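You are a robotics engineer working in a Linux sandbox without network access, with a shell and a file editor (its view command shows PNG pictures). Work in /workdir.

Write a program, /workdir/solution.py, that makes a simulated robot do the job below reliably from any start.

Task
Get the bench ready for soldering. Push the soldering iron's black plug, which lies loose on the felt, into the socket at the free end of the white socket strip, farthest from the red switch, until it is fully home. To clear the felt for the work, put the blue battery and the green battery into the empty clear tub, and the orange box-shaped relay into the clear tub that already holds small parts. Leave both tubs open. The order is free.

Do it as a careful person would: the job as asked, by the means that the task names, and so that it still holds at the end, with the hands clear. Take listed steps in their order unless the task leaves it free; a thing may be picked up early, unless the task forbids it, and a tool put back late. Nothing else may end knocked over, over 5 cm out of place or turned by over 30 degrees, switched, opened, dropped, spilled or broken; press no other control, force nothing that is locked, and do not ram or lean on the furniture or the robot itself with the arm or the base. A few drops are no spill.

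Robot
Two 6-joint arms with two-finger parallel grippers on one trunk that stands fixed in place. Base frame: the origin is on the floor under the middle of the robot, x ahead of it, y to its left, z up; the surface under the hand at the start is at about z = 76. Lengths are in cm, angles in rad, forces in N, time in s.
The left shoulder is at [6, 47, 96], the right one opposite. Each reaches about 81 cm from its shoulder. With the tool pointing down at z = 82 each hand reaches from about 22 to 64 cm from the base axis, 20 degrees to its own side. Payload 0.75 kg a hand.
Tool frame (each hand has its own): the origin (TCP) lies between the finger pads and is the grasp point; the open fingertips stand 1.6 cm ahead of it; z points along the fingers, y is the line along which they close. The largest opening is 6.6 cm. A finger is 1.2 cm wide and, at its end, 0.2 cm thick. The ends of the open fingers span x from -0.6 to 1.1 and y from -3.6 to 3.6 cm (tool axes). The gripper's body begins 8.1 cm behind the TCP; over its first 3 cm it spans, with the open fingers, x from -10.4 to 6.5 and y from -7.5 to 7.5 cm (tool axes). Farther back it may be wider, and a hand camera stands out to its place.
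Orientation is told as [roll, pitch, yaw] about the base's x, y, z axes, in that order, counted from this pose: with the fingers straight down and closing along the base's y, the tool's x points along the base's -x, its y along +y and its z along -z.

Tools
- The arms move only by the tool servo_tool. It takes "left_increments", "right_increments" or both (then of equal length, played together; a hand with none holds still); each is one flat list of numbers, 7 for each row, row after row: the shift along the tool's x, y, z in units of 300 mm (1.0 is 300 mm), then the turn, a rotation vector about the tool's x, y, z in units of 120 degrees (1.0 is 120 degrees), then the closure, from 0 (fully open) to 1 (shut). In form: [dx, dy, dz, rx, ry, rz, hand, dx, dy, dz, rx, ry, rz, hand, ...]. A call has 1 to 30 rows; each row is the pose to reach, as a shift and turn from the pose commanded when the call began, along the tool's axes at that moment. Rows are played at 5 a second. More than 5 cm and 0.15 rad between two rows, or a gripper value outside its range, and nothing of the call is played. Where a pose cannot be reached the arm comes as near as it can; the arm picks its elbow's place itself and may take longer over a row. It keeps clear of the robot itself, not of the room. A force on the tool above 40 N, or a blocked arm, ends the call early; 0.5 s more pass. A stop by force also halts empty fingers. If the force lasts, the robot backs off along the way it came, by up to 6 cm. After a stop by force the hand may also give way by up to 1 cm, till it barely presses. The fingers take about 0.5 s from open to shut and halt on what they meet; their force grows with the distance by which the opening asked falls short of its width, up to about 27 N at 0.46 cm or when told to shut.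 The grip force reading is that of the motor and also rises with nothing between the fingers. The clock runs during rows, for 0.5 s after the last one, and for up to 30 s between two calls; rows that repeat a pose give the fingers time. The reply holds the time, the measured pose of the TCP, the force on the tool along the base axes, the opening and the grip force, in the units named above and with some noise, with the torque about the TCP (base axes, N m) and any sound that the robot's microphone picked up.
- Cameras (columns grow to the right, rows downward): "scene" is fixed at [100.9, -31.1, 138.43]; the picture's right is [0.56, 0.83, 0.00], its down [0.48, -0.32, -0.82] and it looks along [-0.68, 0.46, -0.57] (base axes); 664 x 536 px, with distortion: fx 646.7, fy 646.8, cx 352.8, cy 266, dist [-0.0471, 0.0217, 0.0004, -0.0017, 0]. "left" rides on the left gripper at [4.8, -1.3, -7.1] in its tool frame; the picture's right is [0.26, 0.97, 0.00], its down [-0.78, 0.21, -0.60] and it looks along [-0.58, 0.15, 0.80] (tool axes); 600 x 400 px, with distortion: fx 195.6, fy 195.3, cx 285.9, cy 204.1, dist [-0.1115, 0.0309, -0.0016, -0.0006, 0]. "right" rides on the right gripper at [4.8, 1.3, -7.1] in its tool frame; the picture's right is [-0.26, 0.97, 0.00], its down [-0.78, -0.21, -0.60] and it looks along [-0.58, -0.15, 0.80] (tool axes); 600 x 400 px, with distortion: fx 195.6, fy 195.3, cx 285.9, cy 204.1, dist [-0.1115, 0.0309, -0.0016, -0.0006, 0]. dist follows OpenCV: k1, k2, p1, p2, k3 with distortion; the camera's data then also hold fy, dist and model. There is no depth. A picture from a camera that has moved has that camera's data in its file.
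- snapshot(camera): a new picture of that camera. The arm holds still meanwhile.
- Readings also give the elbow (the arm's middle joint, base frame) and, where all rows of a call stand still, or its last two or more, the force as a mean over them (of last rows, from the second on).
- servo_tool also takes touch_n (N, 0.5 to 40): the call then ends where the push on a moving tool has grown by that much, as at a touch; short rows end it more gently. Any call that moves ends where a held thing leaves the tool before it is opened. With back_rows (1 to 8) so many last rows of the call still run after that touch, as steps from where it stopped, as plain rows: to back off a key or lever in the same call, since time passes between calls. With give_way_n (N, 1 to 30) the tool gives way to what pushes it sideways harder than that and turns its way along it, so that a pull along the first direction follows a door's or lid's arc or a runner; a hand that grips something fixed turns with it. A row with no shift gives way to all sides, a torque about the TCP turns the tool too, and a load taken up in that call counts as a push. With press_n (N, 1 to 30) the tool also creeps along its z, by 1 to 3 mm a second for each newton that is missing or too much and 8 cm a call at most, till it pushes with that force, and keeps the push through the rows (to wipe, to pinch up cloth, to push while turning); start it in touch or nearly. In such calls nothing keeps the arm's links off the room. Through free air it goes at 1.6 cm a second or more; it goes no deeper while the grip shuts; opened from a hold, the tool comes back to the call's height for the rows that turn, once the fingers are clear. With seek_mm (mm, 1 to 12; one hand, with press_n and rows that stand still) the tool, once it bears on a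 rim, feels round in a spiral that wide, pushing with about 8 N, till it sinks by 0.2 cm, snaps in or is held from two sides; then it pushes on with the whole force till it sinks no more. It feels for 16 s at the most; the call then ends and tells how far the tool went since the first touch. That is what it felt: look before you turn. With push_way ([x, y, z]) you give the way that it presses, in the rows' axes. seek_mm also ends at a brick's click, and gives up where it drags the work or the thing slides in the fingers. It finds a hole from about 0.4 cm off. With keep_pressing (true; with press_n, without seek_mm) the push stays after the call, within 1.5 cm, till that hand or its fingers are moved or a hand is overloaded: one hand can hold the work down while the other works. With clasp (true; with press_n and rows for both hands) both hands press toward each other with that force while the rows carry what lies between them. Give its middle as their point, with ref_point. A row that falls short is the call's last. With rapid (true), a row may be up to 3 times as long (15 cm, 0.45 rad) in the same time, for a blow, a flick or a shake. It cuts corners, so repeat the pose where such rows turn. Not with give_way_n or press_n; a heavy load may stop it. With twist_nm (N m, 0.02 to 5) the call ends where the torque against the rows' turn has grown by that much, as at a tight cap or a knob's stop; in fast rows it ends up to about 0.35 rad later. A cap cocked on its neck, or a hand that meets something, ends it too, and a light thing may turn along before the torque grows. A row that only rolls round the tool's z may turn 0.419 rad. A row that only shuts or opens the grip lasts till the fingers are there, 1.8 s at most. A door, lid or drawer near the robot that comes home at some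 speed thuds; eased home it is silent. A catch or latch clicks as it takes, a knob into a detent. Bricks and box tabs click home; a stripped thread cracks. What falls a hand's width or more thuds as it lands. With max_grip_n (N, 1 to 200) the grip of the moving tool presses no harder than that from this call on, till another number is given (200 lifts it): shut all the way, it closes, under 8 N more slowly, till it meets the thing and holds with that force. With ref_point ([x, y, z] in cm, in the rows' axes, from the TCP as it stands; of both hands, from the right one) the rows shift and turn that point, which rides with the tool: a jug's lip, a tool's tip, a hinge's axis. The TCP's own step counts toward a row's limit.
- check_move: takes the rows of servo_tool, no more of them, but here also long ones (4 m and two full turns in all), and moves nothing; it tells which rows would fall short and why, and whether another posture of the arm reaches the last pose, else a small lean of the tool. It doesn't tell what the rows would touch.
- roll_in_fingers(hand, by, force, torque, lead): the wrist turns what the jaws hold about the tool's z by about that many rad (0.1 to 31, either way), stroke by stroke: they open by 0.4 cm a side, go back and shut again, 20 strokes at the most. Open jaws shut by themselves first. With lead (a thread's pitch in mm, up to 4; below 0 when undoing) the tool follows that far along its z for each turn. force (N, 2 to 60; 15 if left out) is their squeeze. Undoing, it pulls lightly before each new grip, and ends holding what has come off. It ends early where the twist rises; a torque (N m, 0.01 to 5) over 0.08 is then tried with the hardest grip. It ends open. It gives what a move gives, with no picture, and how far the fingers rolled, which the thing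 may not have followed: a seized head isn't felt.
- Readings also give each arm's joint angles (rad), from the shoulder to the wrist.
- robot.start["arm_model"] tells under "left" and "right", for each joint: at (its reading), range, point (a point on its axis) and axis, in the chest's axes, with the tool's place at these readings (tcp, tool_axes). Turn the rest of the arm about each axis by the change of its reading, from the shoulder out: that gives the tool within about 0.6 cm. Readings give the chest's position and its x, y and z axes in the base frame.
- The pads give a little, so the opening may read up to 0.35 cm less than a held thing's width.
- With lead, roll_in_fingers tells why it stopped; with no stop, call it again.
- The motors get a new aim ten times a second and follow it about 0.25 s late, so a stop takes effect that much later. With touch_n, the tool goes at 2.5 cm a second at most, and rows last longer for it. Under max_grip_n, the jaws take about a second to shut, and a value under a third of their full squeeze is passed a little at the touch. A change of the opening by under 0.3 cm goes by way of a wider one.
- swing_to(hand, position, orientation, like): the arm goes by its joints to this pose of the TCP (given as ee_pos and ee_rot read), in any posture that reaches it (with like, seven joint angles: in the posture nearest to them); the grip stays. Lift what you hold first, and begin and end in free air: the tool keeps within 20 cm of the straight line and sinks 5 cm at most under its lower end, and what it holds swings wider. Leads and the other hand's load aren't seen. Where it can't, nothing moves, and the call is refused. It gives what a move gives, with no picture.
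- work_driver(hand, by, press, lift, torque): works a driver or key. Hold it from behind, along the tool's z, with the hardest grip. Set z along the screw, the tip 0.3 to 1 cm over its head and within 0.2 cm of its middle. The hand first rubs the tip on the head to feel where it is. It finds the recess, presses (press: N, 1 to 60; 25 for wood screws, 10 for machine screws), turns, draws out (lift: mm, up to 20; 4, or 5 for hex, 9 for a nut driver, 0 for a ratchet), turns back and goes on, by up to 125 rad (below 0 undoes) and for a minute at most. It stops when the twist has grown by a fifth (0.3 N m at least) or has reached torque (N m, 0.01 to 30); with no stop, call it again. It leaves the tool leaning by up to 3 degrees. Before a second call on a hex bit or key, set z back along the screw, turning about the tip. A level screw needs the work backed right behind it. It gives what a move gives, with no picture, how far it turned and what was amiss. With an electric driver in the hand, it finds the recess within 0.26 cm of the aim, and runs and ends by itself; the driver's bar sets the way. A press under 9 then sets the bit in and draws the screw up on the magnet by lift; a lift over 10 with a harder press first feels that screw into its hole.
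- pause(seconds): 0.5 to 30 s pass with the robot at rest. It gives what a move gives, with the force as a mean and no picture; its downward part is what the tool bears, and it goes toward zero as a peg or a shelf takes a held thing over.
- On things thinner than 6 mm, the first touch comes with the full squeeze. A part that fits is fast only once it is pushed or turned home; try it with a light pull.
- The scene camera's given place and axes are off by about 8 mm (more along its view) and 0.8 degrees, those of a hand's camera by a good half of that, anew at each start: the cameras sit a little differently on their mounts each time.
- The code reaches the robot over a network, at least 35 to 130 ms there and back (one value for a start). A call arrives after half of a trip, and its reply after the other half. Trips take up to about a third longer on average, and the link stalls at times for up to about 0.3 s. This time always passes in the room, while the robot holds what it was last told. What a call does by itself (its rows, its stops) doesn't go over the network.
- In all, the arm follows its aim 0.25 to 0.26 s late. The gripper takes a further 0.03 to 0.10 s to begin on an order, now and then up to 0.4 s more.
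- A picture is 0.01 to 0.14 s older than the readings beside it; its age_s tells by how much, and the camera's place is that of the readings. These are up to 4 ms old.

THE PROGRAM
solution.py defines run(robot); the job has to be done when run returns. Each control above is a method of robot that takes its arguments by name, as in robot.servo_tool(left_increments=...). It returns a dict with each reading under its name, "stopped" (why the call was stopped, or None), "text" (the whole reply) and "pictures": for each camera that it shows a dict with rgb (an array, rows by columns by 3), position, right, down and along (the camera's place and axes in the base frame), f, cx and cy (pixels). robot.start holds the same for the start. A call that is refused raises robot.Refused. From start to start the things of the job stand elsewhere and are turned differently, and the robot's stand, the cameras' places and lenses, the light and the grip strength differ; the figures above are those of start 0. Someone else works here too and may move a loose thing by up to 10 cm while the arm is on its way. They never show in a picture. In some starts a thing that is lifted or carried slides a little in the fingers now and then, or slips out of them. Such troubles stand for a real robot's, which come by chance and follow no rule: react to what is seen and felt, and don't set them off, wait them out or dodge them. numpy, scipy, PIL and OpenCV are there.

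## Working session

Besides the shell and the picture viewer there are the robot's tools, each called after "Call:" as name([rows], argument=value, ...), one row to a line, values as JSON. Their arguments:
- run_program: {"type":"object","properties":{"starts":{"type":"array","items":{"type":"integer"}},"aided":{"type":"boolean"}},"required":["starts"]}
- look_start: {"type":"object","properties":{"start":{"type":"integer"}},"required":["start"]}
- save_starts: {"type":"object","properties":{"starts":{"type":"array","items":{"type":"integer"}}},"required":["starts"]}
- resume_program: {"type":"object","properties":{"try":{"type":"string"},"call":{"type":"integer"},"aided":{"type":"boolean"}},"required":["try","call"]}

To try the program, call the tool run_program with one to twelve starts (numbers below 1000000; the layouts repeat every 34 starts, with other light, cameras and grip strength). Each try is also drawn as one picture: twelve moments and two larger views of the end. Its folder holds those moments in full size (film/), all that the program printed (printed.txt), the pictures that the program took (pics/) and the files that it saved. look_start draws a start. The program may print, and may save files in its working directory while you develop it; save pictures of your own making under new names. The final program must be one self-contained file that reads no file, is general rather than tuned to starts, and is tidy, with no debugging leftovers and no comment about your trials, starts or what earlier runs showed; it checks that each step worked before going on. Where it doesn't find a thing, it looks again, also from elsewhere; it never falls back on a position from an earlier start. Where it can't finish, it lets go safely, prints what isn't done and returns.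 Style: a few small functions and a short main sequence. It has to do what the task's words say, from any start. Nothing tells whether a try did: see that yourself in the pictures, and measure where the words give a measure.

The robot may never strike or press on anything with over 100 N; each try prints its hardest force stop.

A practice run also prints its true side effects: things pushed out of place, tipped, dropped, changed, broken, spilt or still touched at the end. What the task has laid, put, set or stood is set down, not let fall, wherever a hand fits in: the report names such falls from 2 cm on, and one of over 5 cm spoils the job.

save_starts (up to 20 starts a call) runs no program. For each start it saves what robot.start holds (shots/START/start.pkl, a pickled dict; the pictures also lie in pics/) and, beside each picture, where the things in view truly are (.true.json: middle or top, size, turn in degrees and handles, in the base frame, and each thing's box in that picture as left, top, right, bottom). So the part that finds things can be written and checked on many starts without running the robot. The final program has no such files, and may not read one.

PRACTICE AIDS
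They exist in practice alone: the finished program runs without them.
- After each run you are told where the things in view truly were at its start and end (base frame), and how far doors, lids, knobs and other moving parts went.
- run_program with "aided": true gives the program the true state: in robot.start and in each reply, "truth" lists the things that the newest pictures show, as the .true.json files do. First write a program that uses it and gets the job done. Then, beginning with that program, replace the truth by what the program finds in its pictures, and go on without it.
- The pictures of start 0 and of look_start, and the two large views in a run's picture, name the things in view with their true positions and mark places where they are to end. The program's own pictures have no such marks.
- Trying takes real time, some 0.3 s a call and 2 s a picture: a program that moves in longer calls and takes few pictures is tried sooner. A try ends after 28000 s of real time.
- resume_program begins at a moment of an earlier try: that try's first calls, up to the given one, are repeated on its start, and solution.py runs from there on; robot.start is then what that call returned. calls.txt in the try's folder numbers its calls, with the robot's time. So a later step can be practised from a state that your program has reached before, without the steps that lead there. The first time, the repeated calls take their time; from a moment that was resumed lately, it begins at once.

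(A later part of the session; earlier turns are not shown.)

```bash
cd /workdir && ls && wc -l src/*.py && cat mk.sh
```

```text
__pycache__
bak
exp
mk.sh
pics
runs
shots
solution.py
src
start0
tools
view
  457 src/1_base.py
  244 src/2_find.py
  275 src/3_plan.py
  350 src/4_act.py
   71 src/9_dev.py
 1397 total
#!/bin/sh
cd /workdir; if [ "$1" = final ]; then cat src/[1-8]*.py > solution.py; else cat src/[1-9]*.py > solution.py; fi; python -m py_compile solution.py && wc -l solution.py
```

```bash
cd /workdir && cat src/1_base.py
```

```text
"""Gets the bench ready for soldering: batteries and relay into their tubs, the plug into its socket.

Each arm first calibrates itself on the felt's pattern. All things are then found with the hand
cameras, and looked at again just before they are touched. Lengths are in cm, poses 4 x 4 matrices.
"""
import itertools
from collections import namedtuple
from contextlib import contextmanager
from functools import lru_cache

import cv2
import numpy as np
from numpy.linalg import inv, norm
from scipy import ndimage
from scipy.optimize import minimize
from scipy.spatial.transform import Rotation

FELT = 76.0             # height of the bench
WHOLE_BENCH = ((26, -55), (72, 56))     # corners of the part of it that is within reach
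TRAVEL = 86.0           # least height at which the hands travel
OPEN = 6.6              # the grippers' largest opening
REACH = 56.5            # farthest the wrist goes from the shoulder


class Setback(Exception):
    """A step did not work; the chore may be tried again."""


# ---------------------------------------------------------------- geometry

def frame(position=(0, 0, 0), axes=np.eye(3)):
    pose = np.eye(4)
    pose[:3, :3], pose[:3, 3] = axes, position
    return pose


def turn(vector):
    return cv2.Rodrigues(np.asarray(vector, float))[0]


def turn_of(pose):
    return Rotation.from_matrix(pose[:3, :3]).as_rotvec()


def nudge(six):
    """The pose given by a shift and a rotation vector."""
    return frame(six[:3], turn(six[3:6]))


def carry(pose, points):
    return np.asarray(points, float) @ pose[:3, :3].T + pose[:3, 3]


def heading(degrees):
    return turn([0, 0, np.radians(degrees)])


def bearing(vector):
    return np.degrees(np.arctan2(vector[1], vector[0]))


def wrap(degrees):
    return (degrees + 180) % 360 - 180


def raised(pose, height):
    return frame((0, 0, height)) @ pose


def pointing(azimuth, lean, sideways=0):
    """Tool axes with the fingers down, their tips leaning toward the azimuth (degrees)."""
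    return heading(azimuth) @ turn([0, -np.radians(lean), 0]) @ turn([np.radians(sideways), 0, 0]) @ np.diag([-1, 1, -1])


def circle(radius, height=0.0, count=48):
    angles = np.arange(count) * 2 * np.pi / count
    return np.c_[radius * np.cos(angles), radius * np.sin(angles), np.full(count, height)]


def grid(low, high, height, step):
    x, y = np.meshgrid(np.arange(low[0], high[0], step), np.arange(low[1], high[1], step), indexing="ij")
    return np.stack([x, y, np.full_like(x, height)], -1)


# ---------------------------------------------------------------- arms

class Chain:
    """An arm's kinematics."""
    JOINTS = [0, 1, 3, 4, 5, 6]

    def __init__(self, start, side):
        model = start["arm_model"][side]
        chest = frame(start["chest position"], np.array(start["chest axes"]).T)
        self.rest = np.array(model["at"])[self.JOINTS]
        self.limits = np.array(model["range"])[self.JOINTS]
        self.points = carry(chest, model["point"])[self.JOINTS]
        axes = (np.array(model["axis"]) @ chest[:3, :3].T)[self.JOINTS]
        self.axes = axes / norm(axes, axis=1, keepdims=True)
        self.tool = chest @ frame(model["tcp"], Rotation.from_matrix(np.array(model["tool_axes"]).T).as_matrix())
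        self.shoulder = self.points[1]
        self.wrist = carry(inv(self.tool), self.points[4])

    def forward(self, angles):
        """The tool's pose and its Jacobian."""
        pose, joints = np.eye(4), []
        for point, axis, angle in zip(self.points, self.axes, angles - self.rest):
            joints.append((carry(pose, point), pose[:3, :3] @ axis))
            rotation = turn(axis * angle)
            pose = pose @ frame(point - rotation @ point, rotation)
        pose = pose @ self.tool
        points, axes = np.array(joints).transpose(1, 0, 2)
        return pose, np.r_[np.cross(axes, pose[:3, 3] - points).T, axes.T]

    def inverse(self, goal, angles):
        for _ in range(25):
            pose, jacobian = self.forward(angles)
            miss = np.r_[goal[:3, 3] - pose[:3, 3], turn_of(goal @ inv(pose))]
            step = np.linalg.lstsq(jacobian, miss, rcond=None)[0]
            angles = angles + step * min(1, 0.4 / (abs(step).max() + 1e-12))
            if abs(step).max() < 1e-4:
                break
        return angles

    def stretch(self, pose):
        """From the shoulder to the wrist, with the tool at this pose."""
        return carry(pose, self.wrist) - self.shoulder


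class Arm:
    """An arm that moves to true poses, allowing for its joints' offsets, sag and friction."""
    # How far a command has to lead each joint, turning backward and forward, and how much more for each cm of lever.
    LEADS = np.radians([[-0.16, -0.42, -0.6, -0.12, -0.19, -0.18], [0.16, 0.19, 0.12, 0.12, 0.23, 0.18]])
    SAG = np.radians([[0, 0.045, 0, 0, 0.015, 0], [0, 0.012, 0, 0, 0.025, 0]])
    GIVE = np.array([0, 1 / 200, 1 / 550, 1 / 130, 1 / 130, 0]) / 100     # rad for each N cm

    def __init__(self, robot, side):
        self.robot, self.side, self.chain = robot, side, Chain(robot.start, side)
        self.outward = 1 if side == "left" else -1
        self.errors = np.zeros(15)          # six joint offsets, six of the camera's mount, three of the shoulder's place
        self.opening, self.held = OPEN, None    # the opening asked for; the pose in the tool of what was last grasped
        self.read(robot.start)
        picture = robot.start["pictures"][side]
        axes = Rotation.from_matrix(np.array([picture[key] for key in ("right", "down", "along")]).T).as_matrix()
        self.mount = inv(self.pose) @ frame(picture["position"], axes)
        self.lens = Lens(picture)
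        self.ways, self.bias = np.ones(6, int), np.zeros((2, 6))    # each joint's last direction; leads learnt
        self.command = self.angles - np.radians([0, 0.3, 0.35, 0, 0, 0])     # at rest, the arm hangs a little

    def read(self, reply):
        axes = Rotation.from_euler("xyz", reply[self.side + "_ee_rot"]).as_matrix() @ np.diag([-1, 1, -1])
        guess = np.array(reply[self.side + "_joint angles"])[Chain.JOINTS]
        self.angles = self.chain.inverse(frame(reply[self.side + "_ee_pos"], axes), guess)
        self.width = reply[self.side + "_width"]

    def tool_at(self, angles, errors):
        return frame(errors[12:]) @ self.chain.forward(angles + errors[:6])[0]

    def camera_at(self, angles, errors):
        return self.tool_at(angles, errors) @ self.mount @ nudge(errors[6:12])

    @property
    def pose(self):
        return self.tool_at(self.angles, self.errors)

    @property
    def holding(self):
        return self.opening == 0 and self.width > 0.45

    def angles_for(self, pose, near):
        return self.chain.inverse(frame(-self.errors[12:]) @ pose, near + self.errors[:6]) - self.errors[:6]

    def lead(self, angles):
        return self.ways.choose(self.LEADS + self.SAG * self.chain.forward(angles)[1][2] + self.bias)

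    def within_reach(self, pose, reach=REACH):
        """The pose, drawn toward the shoulder as far as needed."""
        stretch = self.chain.stretch(pose)
        return frame(stretch * min(0, reach / norm(stretch) - 1)) @ pose

    def send(self, commands):
        """Plays joint commands as rows of the tool."""
        path = [self.command]
        for angles in commands:
            step = inv(self.chain.forward(path[-1])[0]) @ self.chain.forward(angles)[0]
            path += list(np.linspace(path[-1], angles, int(max(norm(step[:3, 3]) / 4, norm(turn_of(step)) / 0.12)) + 2)[1:])
        for first in range(1, len(path), 28):
            batch = path[first:first + 28]
            back = inv(self.chain.forward(self.command)[0])
            steps = [back @ self.chain.forward(angles)[0] for angles in batch + batch[-1:]]
            rows = [[*step[:3, 3] / 30, *turn_of(step) / np.radians(120), 1 - self.opening / OPEN] for step in steps]
            reply = self.robot.servo_tool(**{self.side + "_increments": np.ravel(rows).tolist()})
            self.read(reply)
            self.command = self.angles if reply["stopped"] else batch[-1]
            if reply["stopped"]:
                raise Setback(f"the {self.side} arm was stopped: {reply['stopped']}")

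    def move(self, goal, pace=2.0, push=None):
        """Moves straight to the goal. In free air, what it misses by is allowed for from then on.

        Where the hand may touch something, push is the force with which it is to bear down in the end."""
        start, angles, commands = self.pose, self.angles, []
        shift, rotation = goal[:3, 3] - start[:3, 3], turn_of(goal @ inv(start))
        count = int(max(norm(shift) / pace, norm(rotation) / 0.1, (push or 0) / 3)) + 1
        bend = -(push or 0) * self.GIVE * self.chain.forward(angles)[1][2]
        for part in np.arange(1, count + 1) / count:
            waypoint = frame(start[:3, 3] + shift * part, turn(rotation * part) @ start[:3, :3])
            previous, angles = angles, self.angles_for(self.within_reach(waypoint, REACH + 1.5), angles)
            self.ways = np.where(abs(angles - previous) > 0.0005 / count, angles > previous, self.ways)
            commands.append(angles + self.lead(angles) + part * bend)
        self.send(commands)
        if push is None:
            gains = np.where([1 - self.ways, self.ways], 0.5, 0.2)
            self.bias = np.clip(self.bias + gains * np.clip(angles - self.angles, -0.015, 0.015), -0.04, 0.04)

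    def settle(self, goal, tolerance=0.15, tries=5):
        for _ in range(tries):
            self.move(goal)
            if norm(self.pose[:3, 3] - goal[:3, 3]) < tolerance:
                break

    def rise(self, height):
        if self.pose[2, 3] < height - 0.8:
            self.move(self.within_reach(raised(self.pose, height - self.pose[2, 3])), pace=1.2)

    def travel(self, goal, height=TRAVEL):
        """Rises to the height, goes over to the goal without winding up the wrist, and down to it."""
        self.rise(height)
        over = self.within_reach(raised(goal, max(0, height - goal[2, 3])))
        if abs(self.roll(over) - self.roll(self.pose)) > 150:
            middle = (over[:3, 3] + self.pose[:3, 3]) / 2
            self.move(self.within_reach(frame(middle, self.facing(middle))), pace=2.5)
        self.move(over, pace=2.5)
        if goal[2, 3] < height:
            self.move(self.within_reach(goal), pace=1.5)

    def roll(self, pose):
        """How far the hand is turned from facing away from the shoulder, in degrees."""
        return wrap(bearing(pose[:3, 1]) - 90 - bearing(self.chain.stretch(pose)))

    def facing(self, point, swing=0):
        """Tool axes with which the arm comfortably gets to a point."""
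        out = point[:2] - self.chain.shoulder[:2]
        return pointing(bearing(out) + swing, np.clip((norm(out) - 52) * 1.6, 0, 30))

    def grip(self, opening):
        self.opening = opening
        self.send([self.command] * 4)

    def look(self):
        return View(self, self.robot.snapshot(camera=self.side)["pictures"][self.side]["rgb"])

    def look_at(self, point, axes, distance):
        """Takes a picture with the point in the part that the fingers leave free."""
        distance = max(distance, (TRAVEL - point[2] + 3 * axes[2, 0]) / -axes[2, 2])
        self.travel(frame(point - distance * axes[:, 2] - 3 * axes[:, 0], axes))
        return self.look()

    def look_over(self, pose, distance, swings):
        return [self.look_at(pose[:3, 3], self.facing(pose[:3, 3], swing), distance) for swing in swings]

    def park(self):
        self.travel(frame((28, 37 * self.outward, 104), pointing(0, 0)))


# ---------------------------------------------------------------- pictures

class Lens:
    def __init__(self, picture):
        self.focal, self.centre = np.array([picture["f"], picture["fy"]]), np.array([picture["cx"], picture["cy"]])
        self.distortion = np.array(picture["dist"], float)
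        matrix = np.r_[np.c_[np.diag(self.focal), self.centre], [[0, 0, 1]]]
        pixels = grid((0, 0), picture["rgb"].shape, 0, 1.0)[..., 1::-1]
        slopes = cv2.undistortPointsIter(pixels.reshape(-1, 1, 2), matrix, self.distortion, None, None, (3, 30, 1e-4))
        self.slopes = slopes.reshape(pixels.shape).astype(np.float32)

    def pixels(self, points):
        """Pixels of points given in the camera's frame; far outside for points out of its sight."""
        ahead = points[..., 2] > 0.4 * norm(points, axis=-1)
        x, y = (points[..., k] / np.where(ahead, points[..., 2], 1e9) for k in (0, 1))
        k1, k2, p1, p2, k3 = self.distortion
        square = x * x + y * y
        gain = 1 + square * (k1 + square * (k2 + square * k3))
        bent = np.stack([x * gain + 2 * p1 * x * y + p2 * (square + 2 * x * x),
                         y * gain + 2 * p2 * x * y + p1 * (square + 2 * y * y)], -1)
        return np.where(ahead[..., None], bent * self.focal + self.centre, -99)

    def covered_by(self, points):
        """The pixels covered by the convex hull of points given in the camera's frame."""
        corners = cv2.convexHull((points[:, :2] / np.maximum(points[:, 2:], 0.2)).astype(np.float32))[:, 0]
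        covered = np.ones(self.slopes.shape[:2], bool)
        for corner, edge in zip(corners, np.roll(corners, -1, 0) - corners):
            covered &= (self.slopes[..., 0] - corner[0]) * edge[1] <= (self.slopes[..., 1] - corner[1]) * edge[0]
        return covered


FINGER_PARTS = (    # corners of two convex parts of a finger; tool axes, y from the pad's face
    [(0.86, 0, 1.6), (-0.6, 0, 1.6), (0.86, 0.2, 1.6), (-0.6, 0.2, 1.6),
     (0.4, 0, -5.5), (-1.2, 0, -5.5), (2.03, 2.18, -3.5), (-1.1, 2.18, -3.5)],
    [(2.3, 0.3, -4.1), (-1.2, 0.3, -4.1), (2.3, 3.3, -3.8), (-2.3, 3.3, -3.8),
     (3.3, 0.3, -6.9), (-1.2, 0.3, -7.5), (3.3, 3.3, -6.9), (-2.3, 3.3, -7.5)])


def colour_layers(rgb):
    """What each pixel may show, as pictures by name."""
    smooth = cv2.GaussianBlur(rgb.astype(np.float32), (0, 0), 0.8)
    red, green, blue = smooth.transpose(2, 0, 1)
    hue, saturation, value = cv2.cvtColor(smooth, cv2.COLOR_RGB2HSV).transpose(2, 0, 1)
    reddish = (abs(wrap(hue)) < 16) & (saturation > 0.33) & (value > 35)
    level = np.median(value[reddish]) if reddish.any() else 140
    return {"felt": reddish & (value > 0.3 * level),
            "blue": (abs(hue - 212) < 25) & (saturation > 0.3) & (value > 0.15 * level),
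            "green": (abs(hue - 115) < 45) & (saturation > 0.25) & (value > 0.15 * level),
            "orange": (abs(hue - 38) < 19) & (saturation > 0.15) & (value > 0.55 * level),
            "dark": (value < 0.6 * level) & (red - green < 0.16 * level),
            "black": (value < 0.6 * level) & (red - green < 0.16 * level) & (np.maximum(green, blue) - red < 0.12 * level),
            "white": (saturation < 0.25) & (value > 0.7 * level),
            "clear": green < 0.82 * red,
            "veil": np.float16((blue + 5) / (red + 5)),
            "light": np.float16(np.log((red + 10) / level)),
            "red": np.float16(rgb[..., 0] / level)}


class View:
    """A hand camera's picture, with the joint angles at which it was taken."""

    def __init__(self, arm, rgb):
        self.arm, self.angles, self.layers = arm, arm.angles, colour_layers(rgb)
        self.pose = arm.camera_at(self.angles, arm.errors)
        self.tool = arm.pose
        to_camera = inv(self.pose) @ self.tool
        hidden = np.zeros(rgb.shape[:2], bool)
        for part, side in itertools.product(FINGER_PARTS, (1, -1)):
            hidden |= arm.lens.covered_by(carry(to_camera, np.add(part, (0, arm.width / 2, 0)) * (1, side, 1)))
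        self.hidden = ndimage.binary_dilation(hidden, iterations=3)

    @lru_cache(maxsize=12)
    def layer(self, name):
        return np.where(self.hidden, np.float32(np.nan), self.layers[name].astype(np.float32))

    def pixels(self, points):
        return self.arm.lens.pixels(carry(inv(self.pose), points))

    def at_pixels(self, layer, pixels):
        return ndimage.map_coordinates(self.layer(layer), [pixels[..., 1], pixels[..., 0]], order=1, cval=np.nan)

    def at(self, layer, points):
        """The layer's values at these points of the room; nan where they are not seen."""
        return self.at_pixels(layer, self.pixels(points))


def seen_mean(values, axis=None, least=1):
    count = np.isfinite(values).sum(axis)
    return np.where(count >= least, np.nansum(values, axis) / np.maximum(count, 1), np.nan)


def votes(views, layer, points):
    """The layer's mean at these points; views count the more, the steeper they look down on them."""
    total = weights = 0
    for view in views:
        values, rays = view.at(layer, points), view.pose[:3, 3] - points
        weight = np.isfinite(values) * (rays[..., 2] / norm(rays, axis=-1)) ** 4
        total, weights = total + weight * np.nan_to_num(values), weights + weight
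    return np.where(weights > 0.06, total / np.maximum(weights, 0.06), np.nan)


# ---------------------------------------------------------------- calibration

SURVEY = (  # the point looked at (y toward the arm's own side), distance, azimuth, lean
    ((34, 22), 24, 0, -5), ((48, 24), 26, 0, 5), ((60, 28), 24, 0, 25), ((60, 10), 22, -30, 30),
    ((48, 0), 24, -35, 18), ((36, 4), 22, -30, 8), ((45, 5), 15, -75, 30), ((43, 8), 13, -110, 10),
    ((42, 10), 14, -50, 0), ((45, 8), 13, -20, 30), ((43, 12), 14, 55, 20))
USUAL_ERRORS = np.array([0.02, 0.015, 0.015, 0.04, 0.03, 0.03] + [0.3] * 3 + [0.008] * 3 + [0.2] * 3)


def survey(arm):
    """Pictures of the arm's half of the bench, from many postures."""
    middle = 0 if arm.side == "left" else -8
    return [arm.look_at(np.array([x, middle + y * arm.outward, FELT]), pointing(azimuth * arm.outward, lean), distance)
            for (x, y), distance, azimuth, lean in SURVEY]


def felt_pattern(view, points, half, margin):
    """The felt's stains and specks at a grid of points, and where a patch of them is mostly plain felt."""
    plain = (view.at("felt", points) > 0.99).astype(np.uint8)
    plain = cv2.erode(plain, np.ones((5, 5))).astype(np.float32)
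    light = np.nan_to_num(view.at("light", points)) * plain
    fine, coarse = (cv2.GaussianBlur(light, (0, 0), blur) / (cv2.GaussianBlur(plain, (0, 0), blur) + 1e-6) for blur in (1, 5))
    usable = cv2.blur(plain, (2 * half, 2 * half)) * plain > 0.7
    return np.pad(np.clip(fine - coarse, -0.08, 0.08) * plain, margin), np.pad(usable, margin)


def peak_of(scores):
    """Where a map of correlations has a distinct peak, from its middle; else None."""
    row, column = np.unravel_index(scores.argmax(), scores.shape)
    if scores[row, column] < 0.6 or min(row, column) == 0 or max(row, column) == len(scores) - 1:
        return None
    (a, b, c), (d, e, f), (g, h, i) = scores[row - 1:row + 2, column - 1:column + 2]
    bend = np.array([[b + h - 2 * e, (a + i - c - g) / 4], [(a + i - c - g) / 4, d + f - 2 * e]])
    if np.linalg.eigvalsh(bend)[1] > -0.02:
        return None
    return np.array([row, column]) - len(scores) // 2 - np.linalg.solve(bend, [(h - b) / 2, (f - d) / 2])


def match_felt(views, step, search, half=14):
    """Spots of the felt seen in two views: the views' numbers, and the ray of each."""
    points, margin = grid(*WHOLE_BENCH, FELT, step), half + search
    patterns, usable = zip(*(felt_pattern(view, points, half, margin) for view in views))
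    pairs, rays = [], []
    for i, j in itertools.combinations(range(len(views)), 2):
        spots = cv2.goodFeaturesToTrack(patterns[i], 40, 0.02, 11, mask=np.uint8(usable[i] & usable[j]), blockSize=9)
        for column, row in [] if spots is None else spots[:, 0].astype(int):
            patch, around = (patterns[k][row - size:row + size + 1, column - size:column + size + 1]
                             for k, size in ((i, half), (j, margin)))
            shift = peak_of(cv2.matchTemplate(around, patch, cv2.TM_CCOEFF_NORMED))
            if shift is not None:
                spot = points[row - margin, column - margin]
                pairs.append((i, j))
                rays.append((carry(inv(views[i].pose), spot), carry(inv(views[j].pose), spot + [*shift * step, 0])))
    return np.array(pairs), np.array(rays)


def robust_fit(misses, values, usual, rounds=10):
    """Brings the misses (in units of their noise) near zero, with values of about the usual size."""
    for number in range(rounds):
        miss = misses(values)
        slopes = np.array([misses(values + change) - miss for change in np.diag(usual) * 1e-3]).T * 1e3
        weights = 1 / (1 + (miss / max(1, 4 - number / 2)) ** 2)
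        values = values - usual * np.linalg.solve(slopes.T * weights @ slopes + np.eye(len(usual)),
                                                  slopes.T * weights @ miss + values / usual)
    return values, misses(values)


def calibrate(arms, views):
    """Finds the arms' errors, as those with which all views agree about the felt."""
    errors = np.zeros(len(arms) * len(USUAL_ERRORS))

    def poses_with(errors):
        shares = dict(zip(arms, np.split(errors, len(arms))))
        return np.array([view.arm.camera_at(view.angles, shares[view.arm]) for view in views])

    def misses(errors):
        poses = poses_with(errors)[pairs]
        along = np.einsum("nkij,nkj->nki", poses[..., :3, :3], rays)
        spots = poses[..., :2, 3] + along[..., :2] * (FELT - poses[..., 2:3, 3]) / along[..., 2:]
        return (spots[:, 0] - spots[:, 1]).ravel() / noise

    for step, search, noise in ((0.3, 22, 0.8), (0.2, 10, 0.25), (0.12, 4, 0.08)):
        pairs, rays = match_felt(views, step, search)
        if len(pairs) < 120:
            raise Setback("too little of the felt's pattern is seen")
        errors, miss = robust_fit(misses, errors, np.tile(USUAL_ERRORS, len(arms)))
        for view, pose in zip(views, poses_with(errors)):
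            view.pose = pose
    if np.median(abs(miss)) > 1:
        raise Setback("the pictures of the felt do not agree")
    for arm, share in zip(arms, np.split(errors, len(arms))):
        arm.errors = share
```

```bash
cd /workdir && cat src/2_find.py
```

```text
# ---------------------------------------------------------------- finding things

Part = namedtuple("Part", "name colour size tub")
PARTS = {"relay": Part("relay", "orange", (2.9, 2.9, 2.0), "parts tub"),
         "blue battery": Part("blue battery", "blue", (5.0, 1.4, 1.4), "empty tub"),
         "green battery": Part("green battery", "green", (5.0, 1.4, 1.4), "empty tub")}
TUBS = {"parts tub": 5.2, "empty tub": 4.9}     # the outer radius of the rim
TUB_RIM, TUB_FOOT, TUB_HEIGHT = 4.9, 3.5, 5.45
PLATE, PITCH, RING = 4.0, 8.8, 2.475    # the sockets' height, their spacing, the ring round each
PIN, PLUG_TOP, SLEEVE = 1.7, 4.2, 3.1   # heights above the pins' tips


def around(pose, radius):
    return pose[:2, 3] - radius, pose[:2, 3] + radius


def disc(radius):
    return cv2.getStructuringElement(cv2.MORPH_ELLIPSE, (2 * round(radius) + 1,) * 2)


def patches(mask, points):
    """For each patch of a mask on a grid: its pose (x along its length), length, width and area."""
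    labels, count = ndimage.label(mask)
    step = points[1, 0, 0] - points[0, 0, 0]
    for label in range(1, count + 1):
        cells = points[labels == label]
        middle, sides, angle = cv2.minAreaRect(cells[:, :2].astype(np.float32))
        pose = frame((*middle, cells[0, 2]), heading(angle + 90 * (sides[0] < sides[1])))
        yield pose, max(sides) + step, min(sides) + step, len(cells) * step ** 2


def find_part(part, views, region):
    """The pose of the patch that has the part's colour and size and lies apart from other things."""
    length, width, height = part.size
    points = grid(*region, FELT + height / 2, 0.12)
    mask = np.uint8(votes(views, part.colour, points) > 0.55)
    mask = cv2.morphologyEx(cv2.morphologyEx(mask, cv2.MORPH_CLOSE, disc(1)), cv2.MORPH_OPEN, disc(3))
    best, least = None, 0.85
    for pose, long, wide, area in patches(mask, points):
        dark = seen_mean(votes(views, "dark", carry(pose, circle(1.0) * (length / 2 + 1, width / 2 + 1, 0))))
        misfit = 0.6 * (abs(long - 1.05 * length) + abs(wide - 1.05 * width)) + 1 - area / (long * wide) + dark
        if misfit < least:
            best, least = pose, misfit
    return best


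def find_tub(name, views, region, places):
    """The pose of the named tub, whose wall lies like a pale veil over the felt.

    The parts tub has black parts in it; the other has none, or is told by standing apart from it."""
    radius, step = TUBS[name], 0.2
    others = [places[other][:2, 3] for other in TUBS if other != name and other in places]
    points = grid(region[0] - np.float64(6), region[1] + np.float64(6), FELT + TUB_HEIGHT, step)
    veil, clear = votes(views, "veil", points), votes(views, "clear", points)
    total = count = 0
    for way in circle(1 / step, count=36)[:, :2]:
        wall, rim, outside, backed = (ndimage.shift(layer, -np.round(way * (radius + out)), order=0, cval=np.nan)
                                      for layer, out in ((clear, -1.0), (veil, -0.3), (veil, 0.4), (clear, 0.4)))
        rise = np.clip((rim - outside) / 0.15, -1, 1) * wall * backed
        total, count = total + np.nan_to_num(rise), count + np.where(np.isfinite(rise), backed, 0)
    score = ndimage.gaussian_filter(total / np.maximum(count, 24), 1)
    inner = ((points[..., :2] > region[0]) & (points[..., :2] < region[1])).all(-1)
    peaks = (score == ndimage.maximum_filter(score, int(8 / step))) & (score > 0.45) & inner
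    for x, y, _ in points[peaks][np.argsort(-score[peaks])]:
        floor = np.concatenate([circle(radius, FELT + 1.3) for radius in (1.2, 2.2, 3.0)]) + (x, y, 0)
        filled = seen_mean(votes(views, "black", floor)) > 0.15
        if all(norm(other - (x, y)) > 7 for other in others) and (filled if name == "parts tub" else others or not filled):
            return frame((x, y, FELT))
    return None


def lies_in(part, tub, views):
    """Does a patch of the part's colour and of much of its size show within the tub?"""
    areas = [0]
    for height in np.arange(0.7, 4.5, 0.7):
        points = grid(*around(tub, TUB_RIM), FELT + height, 0.15)
        mask = (votes(views, part.colour, points) > 0.6) & (from_tub(tub, points) < -0.3)
        areas += [area for _, _, _, area in patches(cv2.morphologyEx(np.uint8(mask), cv2.MORPH_OPEN, disc(2)), points)]
    return max(areas) > 0.55 * part.size[0] * part.size[1]


def find_strip(views):
    """The rough pose of the socket farthest from the switch; its y points along the strip."""
    points = grid(*WHOLE_BENCH, FELT + PLATE, 0.25)
    white = np.uint8(votes(views, "white", points) > 0.6)
    solid = ndimage.binary_fill_holes(cv2.morphologyEx(white, cv2.MORPH_CLOSE, disc(5)))
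    solid = cv2.morphologyEx(np.uint8(solid), cv2.MORPH_OPEN, disc(10))
    red = points[(votes(views, "felt", points) > 0.5) & (cv2.erode(solid, disc(4)) > 0)]
    for pose, length, width, area in patches(solid, points):
        switch = carry(inv(pose), red)
        switch = switch[(abs(switch[:, 0]) < length / 2) & (abs(switch[:, 1]) < width / 2), 0]
        if length > 3.4 * PITCH and 7.5 < width < 13 and len(switch) > 10:
            socket = pose @ frame(axes=heading(-90 if np.median(switch) > 0 else 90)) @ frame((0, 5.3 - length / 2, 0))
            return frame((1.5, 0, 0)) @ socket      # the patch includes the strip's near wall
    return None


def find_socket(views, guess):
    """The socket's exact pose, from the thin rings round it and its neighbour; None if they don't show."""
    lines = [np.clip(cv2.morphologyEx(np.nan_to_num(view.layer("light")), cv2.MORPH_BLACKHAT, disc(3)), 0, 0.25)
             * (np.nan_to_num(view.layer("white")) > 0) for view in views]
    lines = [cv2.GaussianBlur(line, (0, 0), 0.8) for line in lines]
    rings = np.r_[circle(RING, count=90), circle(RING, count=90) + (0, PITCH, 0)]

    def pose_of(values):
        return guess @ frame(values[:3], heading(values[3]))

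    def faintness(values):
        pixels = [view.pixels(carry(pose_of(values), rings)) for view in views]
        return -np.mean([ndimage.map_coordinates(line, spots.T[::-1], order=1) for line, spots in zip(lines, pixels)])

    shifts = np.arange(-1.6, 1.7, 0.2)
    start = min(itertools.product(shifts, shifts, (-0.2, 0.2), (-3, -1, 1, 3)), key=faintness)
    simplex = start + np.r_[np.zeros((1, 4)), np.diag([0.1, 0.1, 0.1, 1])]
    fit = minimize(faintness, start, method="Nelder-Mead", options={"initial_simplex": simplex, "xatol": 0.003})
    beside = np.mean([faintness(fit.x + (x, y, 0, 0)) for x, y, _ in circle(0.5, count=8)])
    return pose_of(fit.x) if fit.fun < 1.8 * beside else None


# The plug's frame: the origin between the pins' tips, z up its axis, x along the cord's sleeve.
PLUG_PROFILE = ((1.73, 1.61), (1.74, 2.0), (1.68, 2.5), (1.58, 3.13), (1.46, 3.64), (1.1, 4.15))
PLUG_MIDDLE = frame((0, 0, 2.8))
PLUG_BODY = np.concatenate([circle(radius, height) for radius, height in PLUG_PROFILE])
PLUG_FACE = circle(*PLUG_PROFILE[-1], 36)
PLUG_SLEEVE = np.concatenate([circle(0.47, along, 16)[:, ::-1] for along in (1.4, 3.3)]) + (0, 0, SLEEVE)
SLEEVE_AXIS = np.linspace((2, 0, SLEEVE), (3.8, 0, SLEEVE), 12)


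def plug_outline(view, pose):
    """Points on the plug's edges in this view (plug frame), and the way from dark to bright at each."""
    shapes = [view.pixels(carry(pose, part)).astype(np.float32) for part in (PLUG_BODY, PLUG_SLEEVE)]
    face, sight = view.pixels(carry(pose, PLUG_FACE)), carry(inv(pose), view.pose[:3, 3]) - PLUG_FACE
    sight /= norm(sight, axis=1, keepdims=True)
    face_shines = 0 < sight[:, 2].mean() < 0.55
    against_body = ((sight * (PLUG_FACE * (1, 1, 0) + (0, 0, 1))).sum(1) > 0.4) & (sight[:, 2] > 0)
    points, ways = list(PLUG_FACE[against_body]), list((np.roll(face, -1, 0) - np.roll(face, 1, 0))[against_body])
    for part, pixels, other in zip((PLUG_BODY, PLUG_SLEEVE), shapes, shapes[::-1]):
        order, other = cv2.convexHull(pixels, returnPoints=False)[:, 0], cv2.convexHull(other)
        lengths = np.r_[0, np.cumsum(norm(pixels[np.roll(order, -1)] - pixels[order], axis=1))]
        for distance in np.arange(0, lengths[-1], 2.0):
            edge = np.searchsorted(lengths, distance, "right") - 1
            a, b = order[edge], order[(edge + 1) % len(order)]
            share, along = (distance - lengths[edge]) / (lengths[edge + 1] - lengths[edge]), pixels[b] - pixels[a]
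            point = part[a] + share * (part[b] - part[a])
            no_edge = point[0] > PLUG_SLEEVE[:, 0].max() - 0.05 or face_shines and point[2] > PLUG_FACE[0, 2] - 0.05
            if not no_edge and cv2.pointPolygonTest(other, (pixels[a] + share * along).tolist(), True) < -2:
                points.append(point)
                ways.append(along)
    normals = np.reshape(ways, (-1, 2))[:, ::-1] * (1, -1)
    return np.reshape(points, (-1, 3)), normals / (norm(normals, axis=1, keepdims=True) + 1e-9)


def plug_edges(view, pose, search):
    """The outline's points, their directions, and the pixels nearby where dark gives way to bright."""
    points, normals = plug_outline(view, pose)
    pixels, offsets = view.pixels(carry(pose, points)), np.arange(-search - 2, search + 2.1, 0.25)
    red = view.at_pixels("red", pixels[:, None] + offsets[:, None] * normals[:, None])
    seen = np.isfinite(red).all(1)
    points, normals, pixels, red = points[seen], normals[seen], pixels[seen], red[seen]
    rise = np.where(red[:, :-16] < 0.6, ndimage.gaussian_filter1d(red, 3, order=1)[:, 8:-8] * 4, 0)
    steepest = rise.argmax(1)[:, None] if len(rise) else np.zeros((0, 1), int)
    weights = np.maximum(rise - 0.6 * rise.max(1, keepdims=True), 0) * (abs(np.arange(rise.shape[1]) - steepest) < 7)
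    edges = pixels + normals * (weights @ offsets[8:-8] / (weights.sum(1) + 1e-9))[:, None]
    return points, normals, np.where(rise.max(1, keepdims=True) > 0.03, edges, np.nan)


def fit_plug(views, guess, slack=(1.0, 0.3, 0.3), searches=(6, 4, 2.5, 2)):
    """Fits the plug's outline to the pictures, within a slack (shift, tilt, twist) of the guess.

    Returns its pose and the share of the outline that lies on an edge."""
    values, usual = np.zeros(6), np.repeat(slack, (3, 2, 1))

    def pose_of(values):
        return guess @ PLUG_MIDDLE @ nudge(values) @ inv(PLUG_MIDDLE)

    def misses(values):
        return np.concatenate([np.nan_to_num(((view.pixels(carry(pose_of(values), points)) - edges) * normals).sum(1), nan=9)
                               for view, (points, normals, edges) in zip(views, found)]) / 0.7

    for search in searches:
        found = [plug_edges(view, pose_of(values), search) for view in views]
        values, miss = robust_fit(misses, values, usual, rounds=7)
    return pose_of(values), (abs(miss) < 1.2).sum() / max(len(miss), 25)


def dark_spots(views, region):
    """The middles of dark lumps of the plug's size, the likeliest first."""
    step, core, near, wide = 0.2, disc(7), disc(14), disc(19)
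    points = np.array([grid(*region, FELT + height, step) for height in np.arange(1.8, 7.5, 0.8)])
    ring = wide - np.pad(near, 5)
    kernel = np.pad(core, 12) / core.sum() - 1.5 * ring / ring.sum()
    score = np.array([cv2.filter2D(np.nan_to_num(votes(views, "dark", level)), -1, kernel) for level in points])
    peaks = (score == ndimage.maximum_filter(score, (15, 21, 21), mode="constant")) & (score > 0.3)
    peaks[:, [0, -1]] = peaks[:, :, [0, -1]] = False
    return points[peaks][np.argsort(-score[peaks])]


def sleeve_shows(views, poses):
    """For each pose of the plug: how far its sleeve, where the body does not hide it, lies on dark pixels (-1 to 1)."""
    points = np.array([carry(pose, np.r_[PLUG_MIDDLE[None, :3, 3], SLEEVE_AXIS]) for pose in poses])
    total = 0
    for view in views:
        rays = points - view.pose[:3, 3]
        free = norm(np.cross(rays[:, :1], rays[:, 1:]), axis=-1) > 1.8 * norm(rays[:, 1:], axis=-1)
        total += np.mean(np.nan_to_num(2 * view.at("dark", points[:, 1:]) - 1) * free, 1)
    return total / len(views)


def best_twist(views, pose, middle):
    """The pose, turned about the z of the given frame until the sleeve shows best."""
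    poses = [middle @ frame(axes=heading(yaw)) @ inv(middle) @ pose for yaw in range(0, 360, 8)]
    return poses[np.argmax(ndimage.gaussian_filter1d(sleeve_shows(views, poses), 1, mode="wrap"))]


def plug_guesses(views, spot, pitches, rolls):
    for pitch in pitches:
        pose = best_twist(views, frame(spot, turn([0, np.radians(pitch), 0])) @ inv(PLUG_MIDDLE), frame(spot))
        yield from (pose @ PLUG_MIDDLE @ nudge([0, 0, 0, np.radians(roll), 0, 0]) @ inv(PLUG_MIDDLE) for roll in rolls)


def best_plug(views, guesses):
    """The plug's pose fitted from the best of the guesses, and how much it looks like the plug."""
    poses, shares = zip(*(fit_plug(views, guess) for guess in guesses))
    dark = seen_mean(votes(views, "dark", np.array([carry(pose, PLUG_BODY[::7] * (0.85, 0.85, 1)) for pose in poses])), 1)
    scores = shares * np.nan_to_num(dark) + 0.3 * sleeve_shows(views, poses) - 0.05 * (1 - np.array(poses)[:, 2, 2])
    return poses[np.argmax(scores)], max(scores)


def find_plug(views, region, socket):
    """The loose plug's pose, standing or fallen over; None if nothing has its outline."""
    other_plug = carry(socket, (0, 2 * PITCH, 1))
    spots = [spot for spot in dark_spots(views, region) if norm(spot - other_plug) > 3.5][:4]
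    best, most = None, 0.5
    for (pitches, rolls), spot in itertools.product((((0,), (0,)), ((-70, -35, 0, 35), range(-135, 181, 45))), spots):
        nearest = sorted(views, key=lambda view: norm(view.pose[:3, 3] - spot) + 99 * np.isnan(view.at("dark", [spot])[0]))[:4]
        pose, score = best_plug(nearest, plug_guesses(nearest, spot, pitches, rolls))
        pose, score = best_plug(nearest, [pose, best_twist(nearest, pose, pose)])
        if score > most:
            best, most = pose, score
        if most > 0.8:
            break
    return best
```

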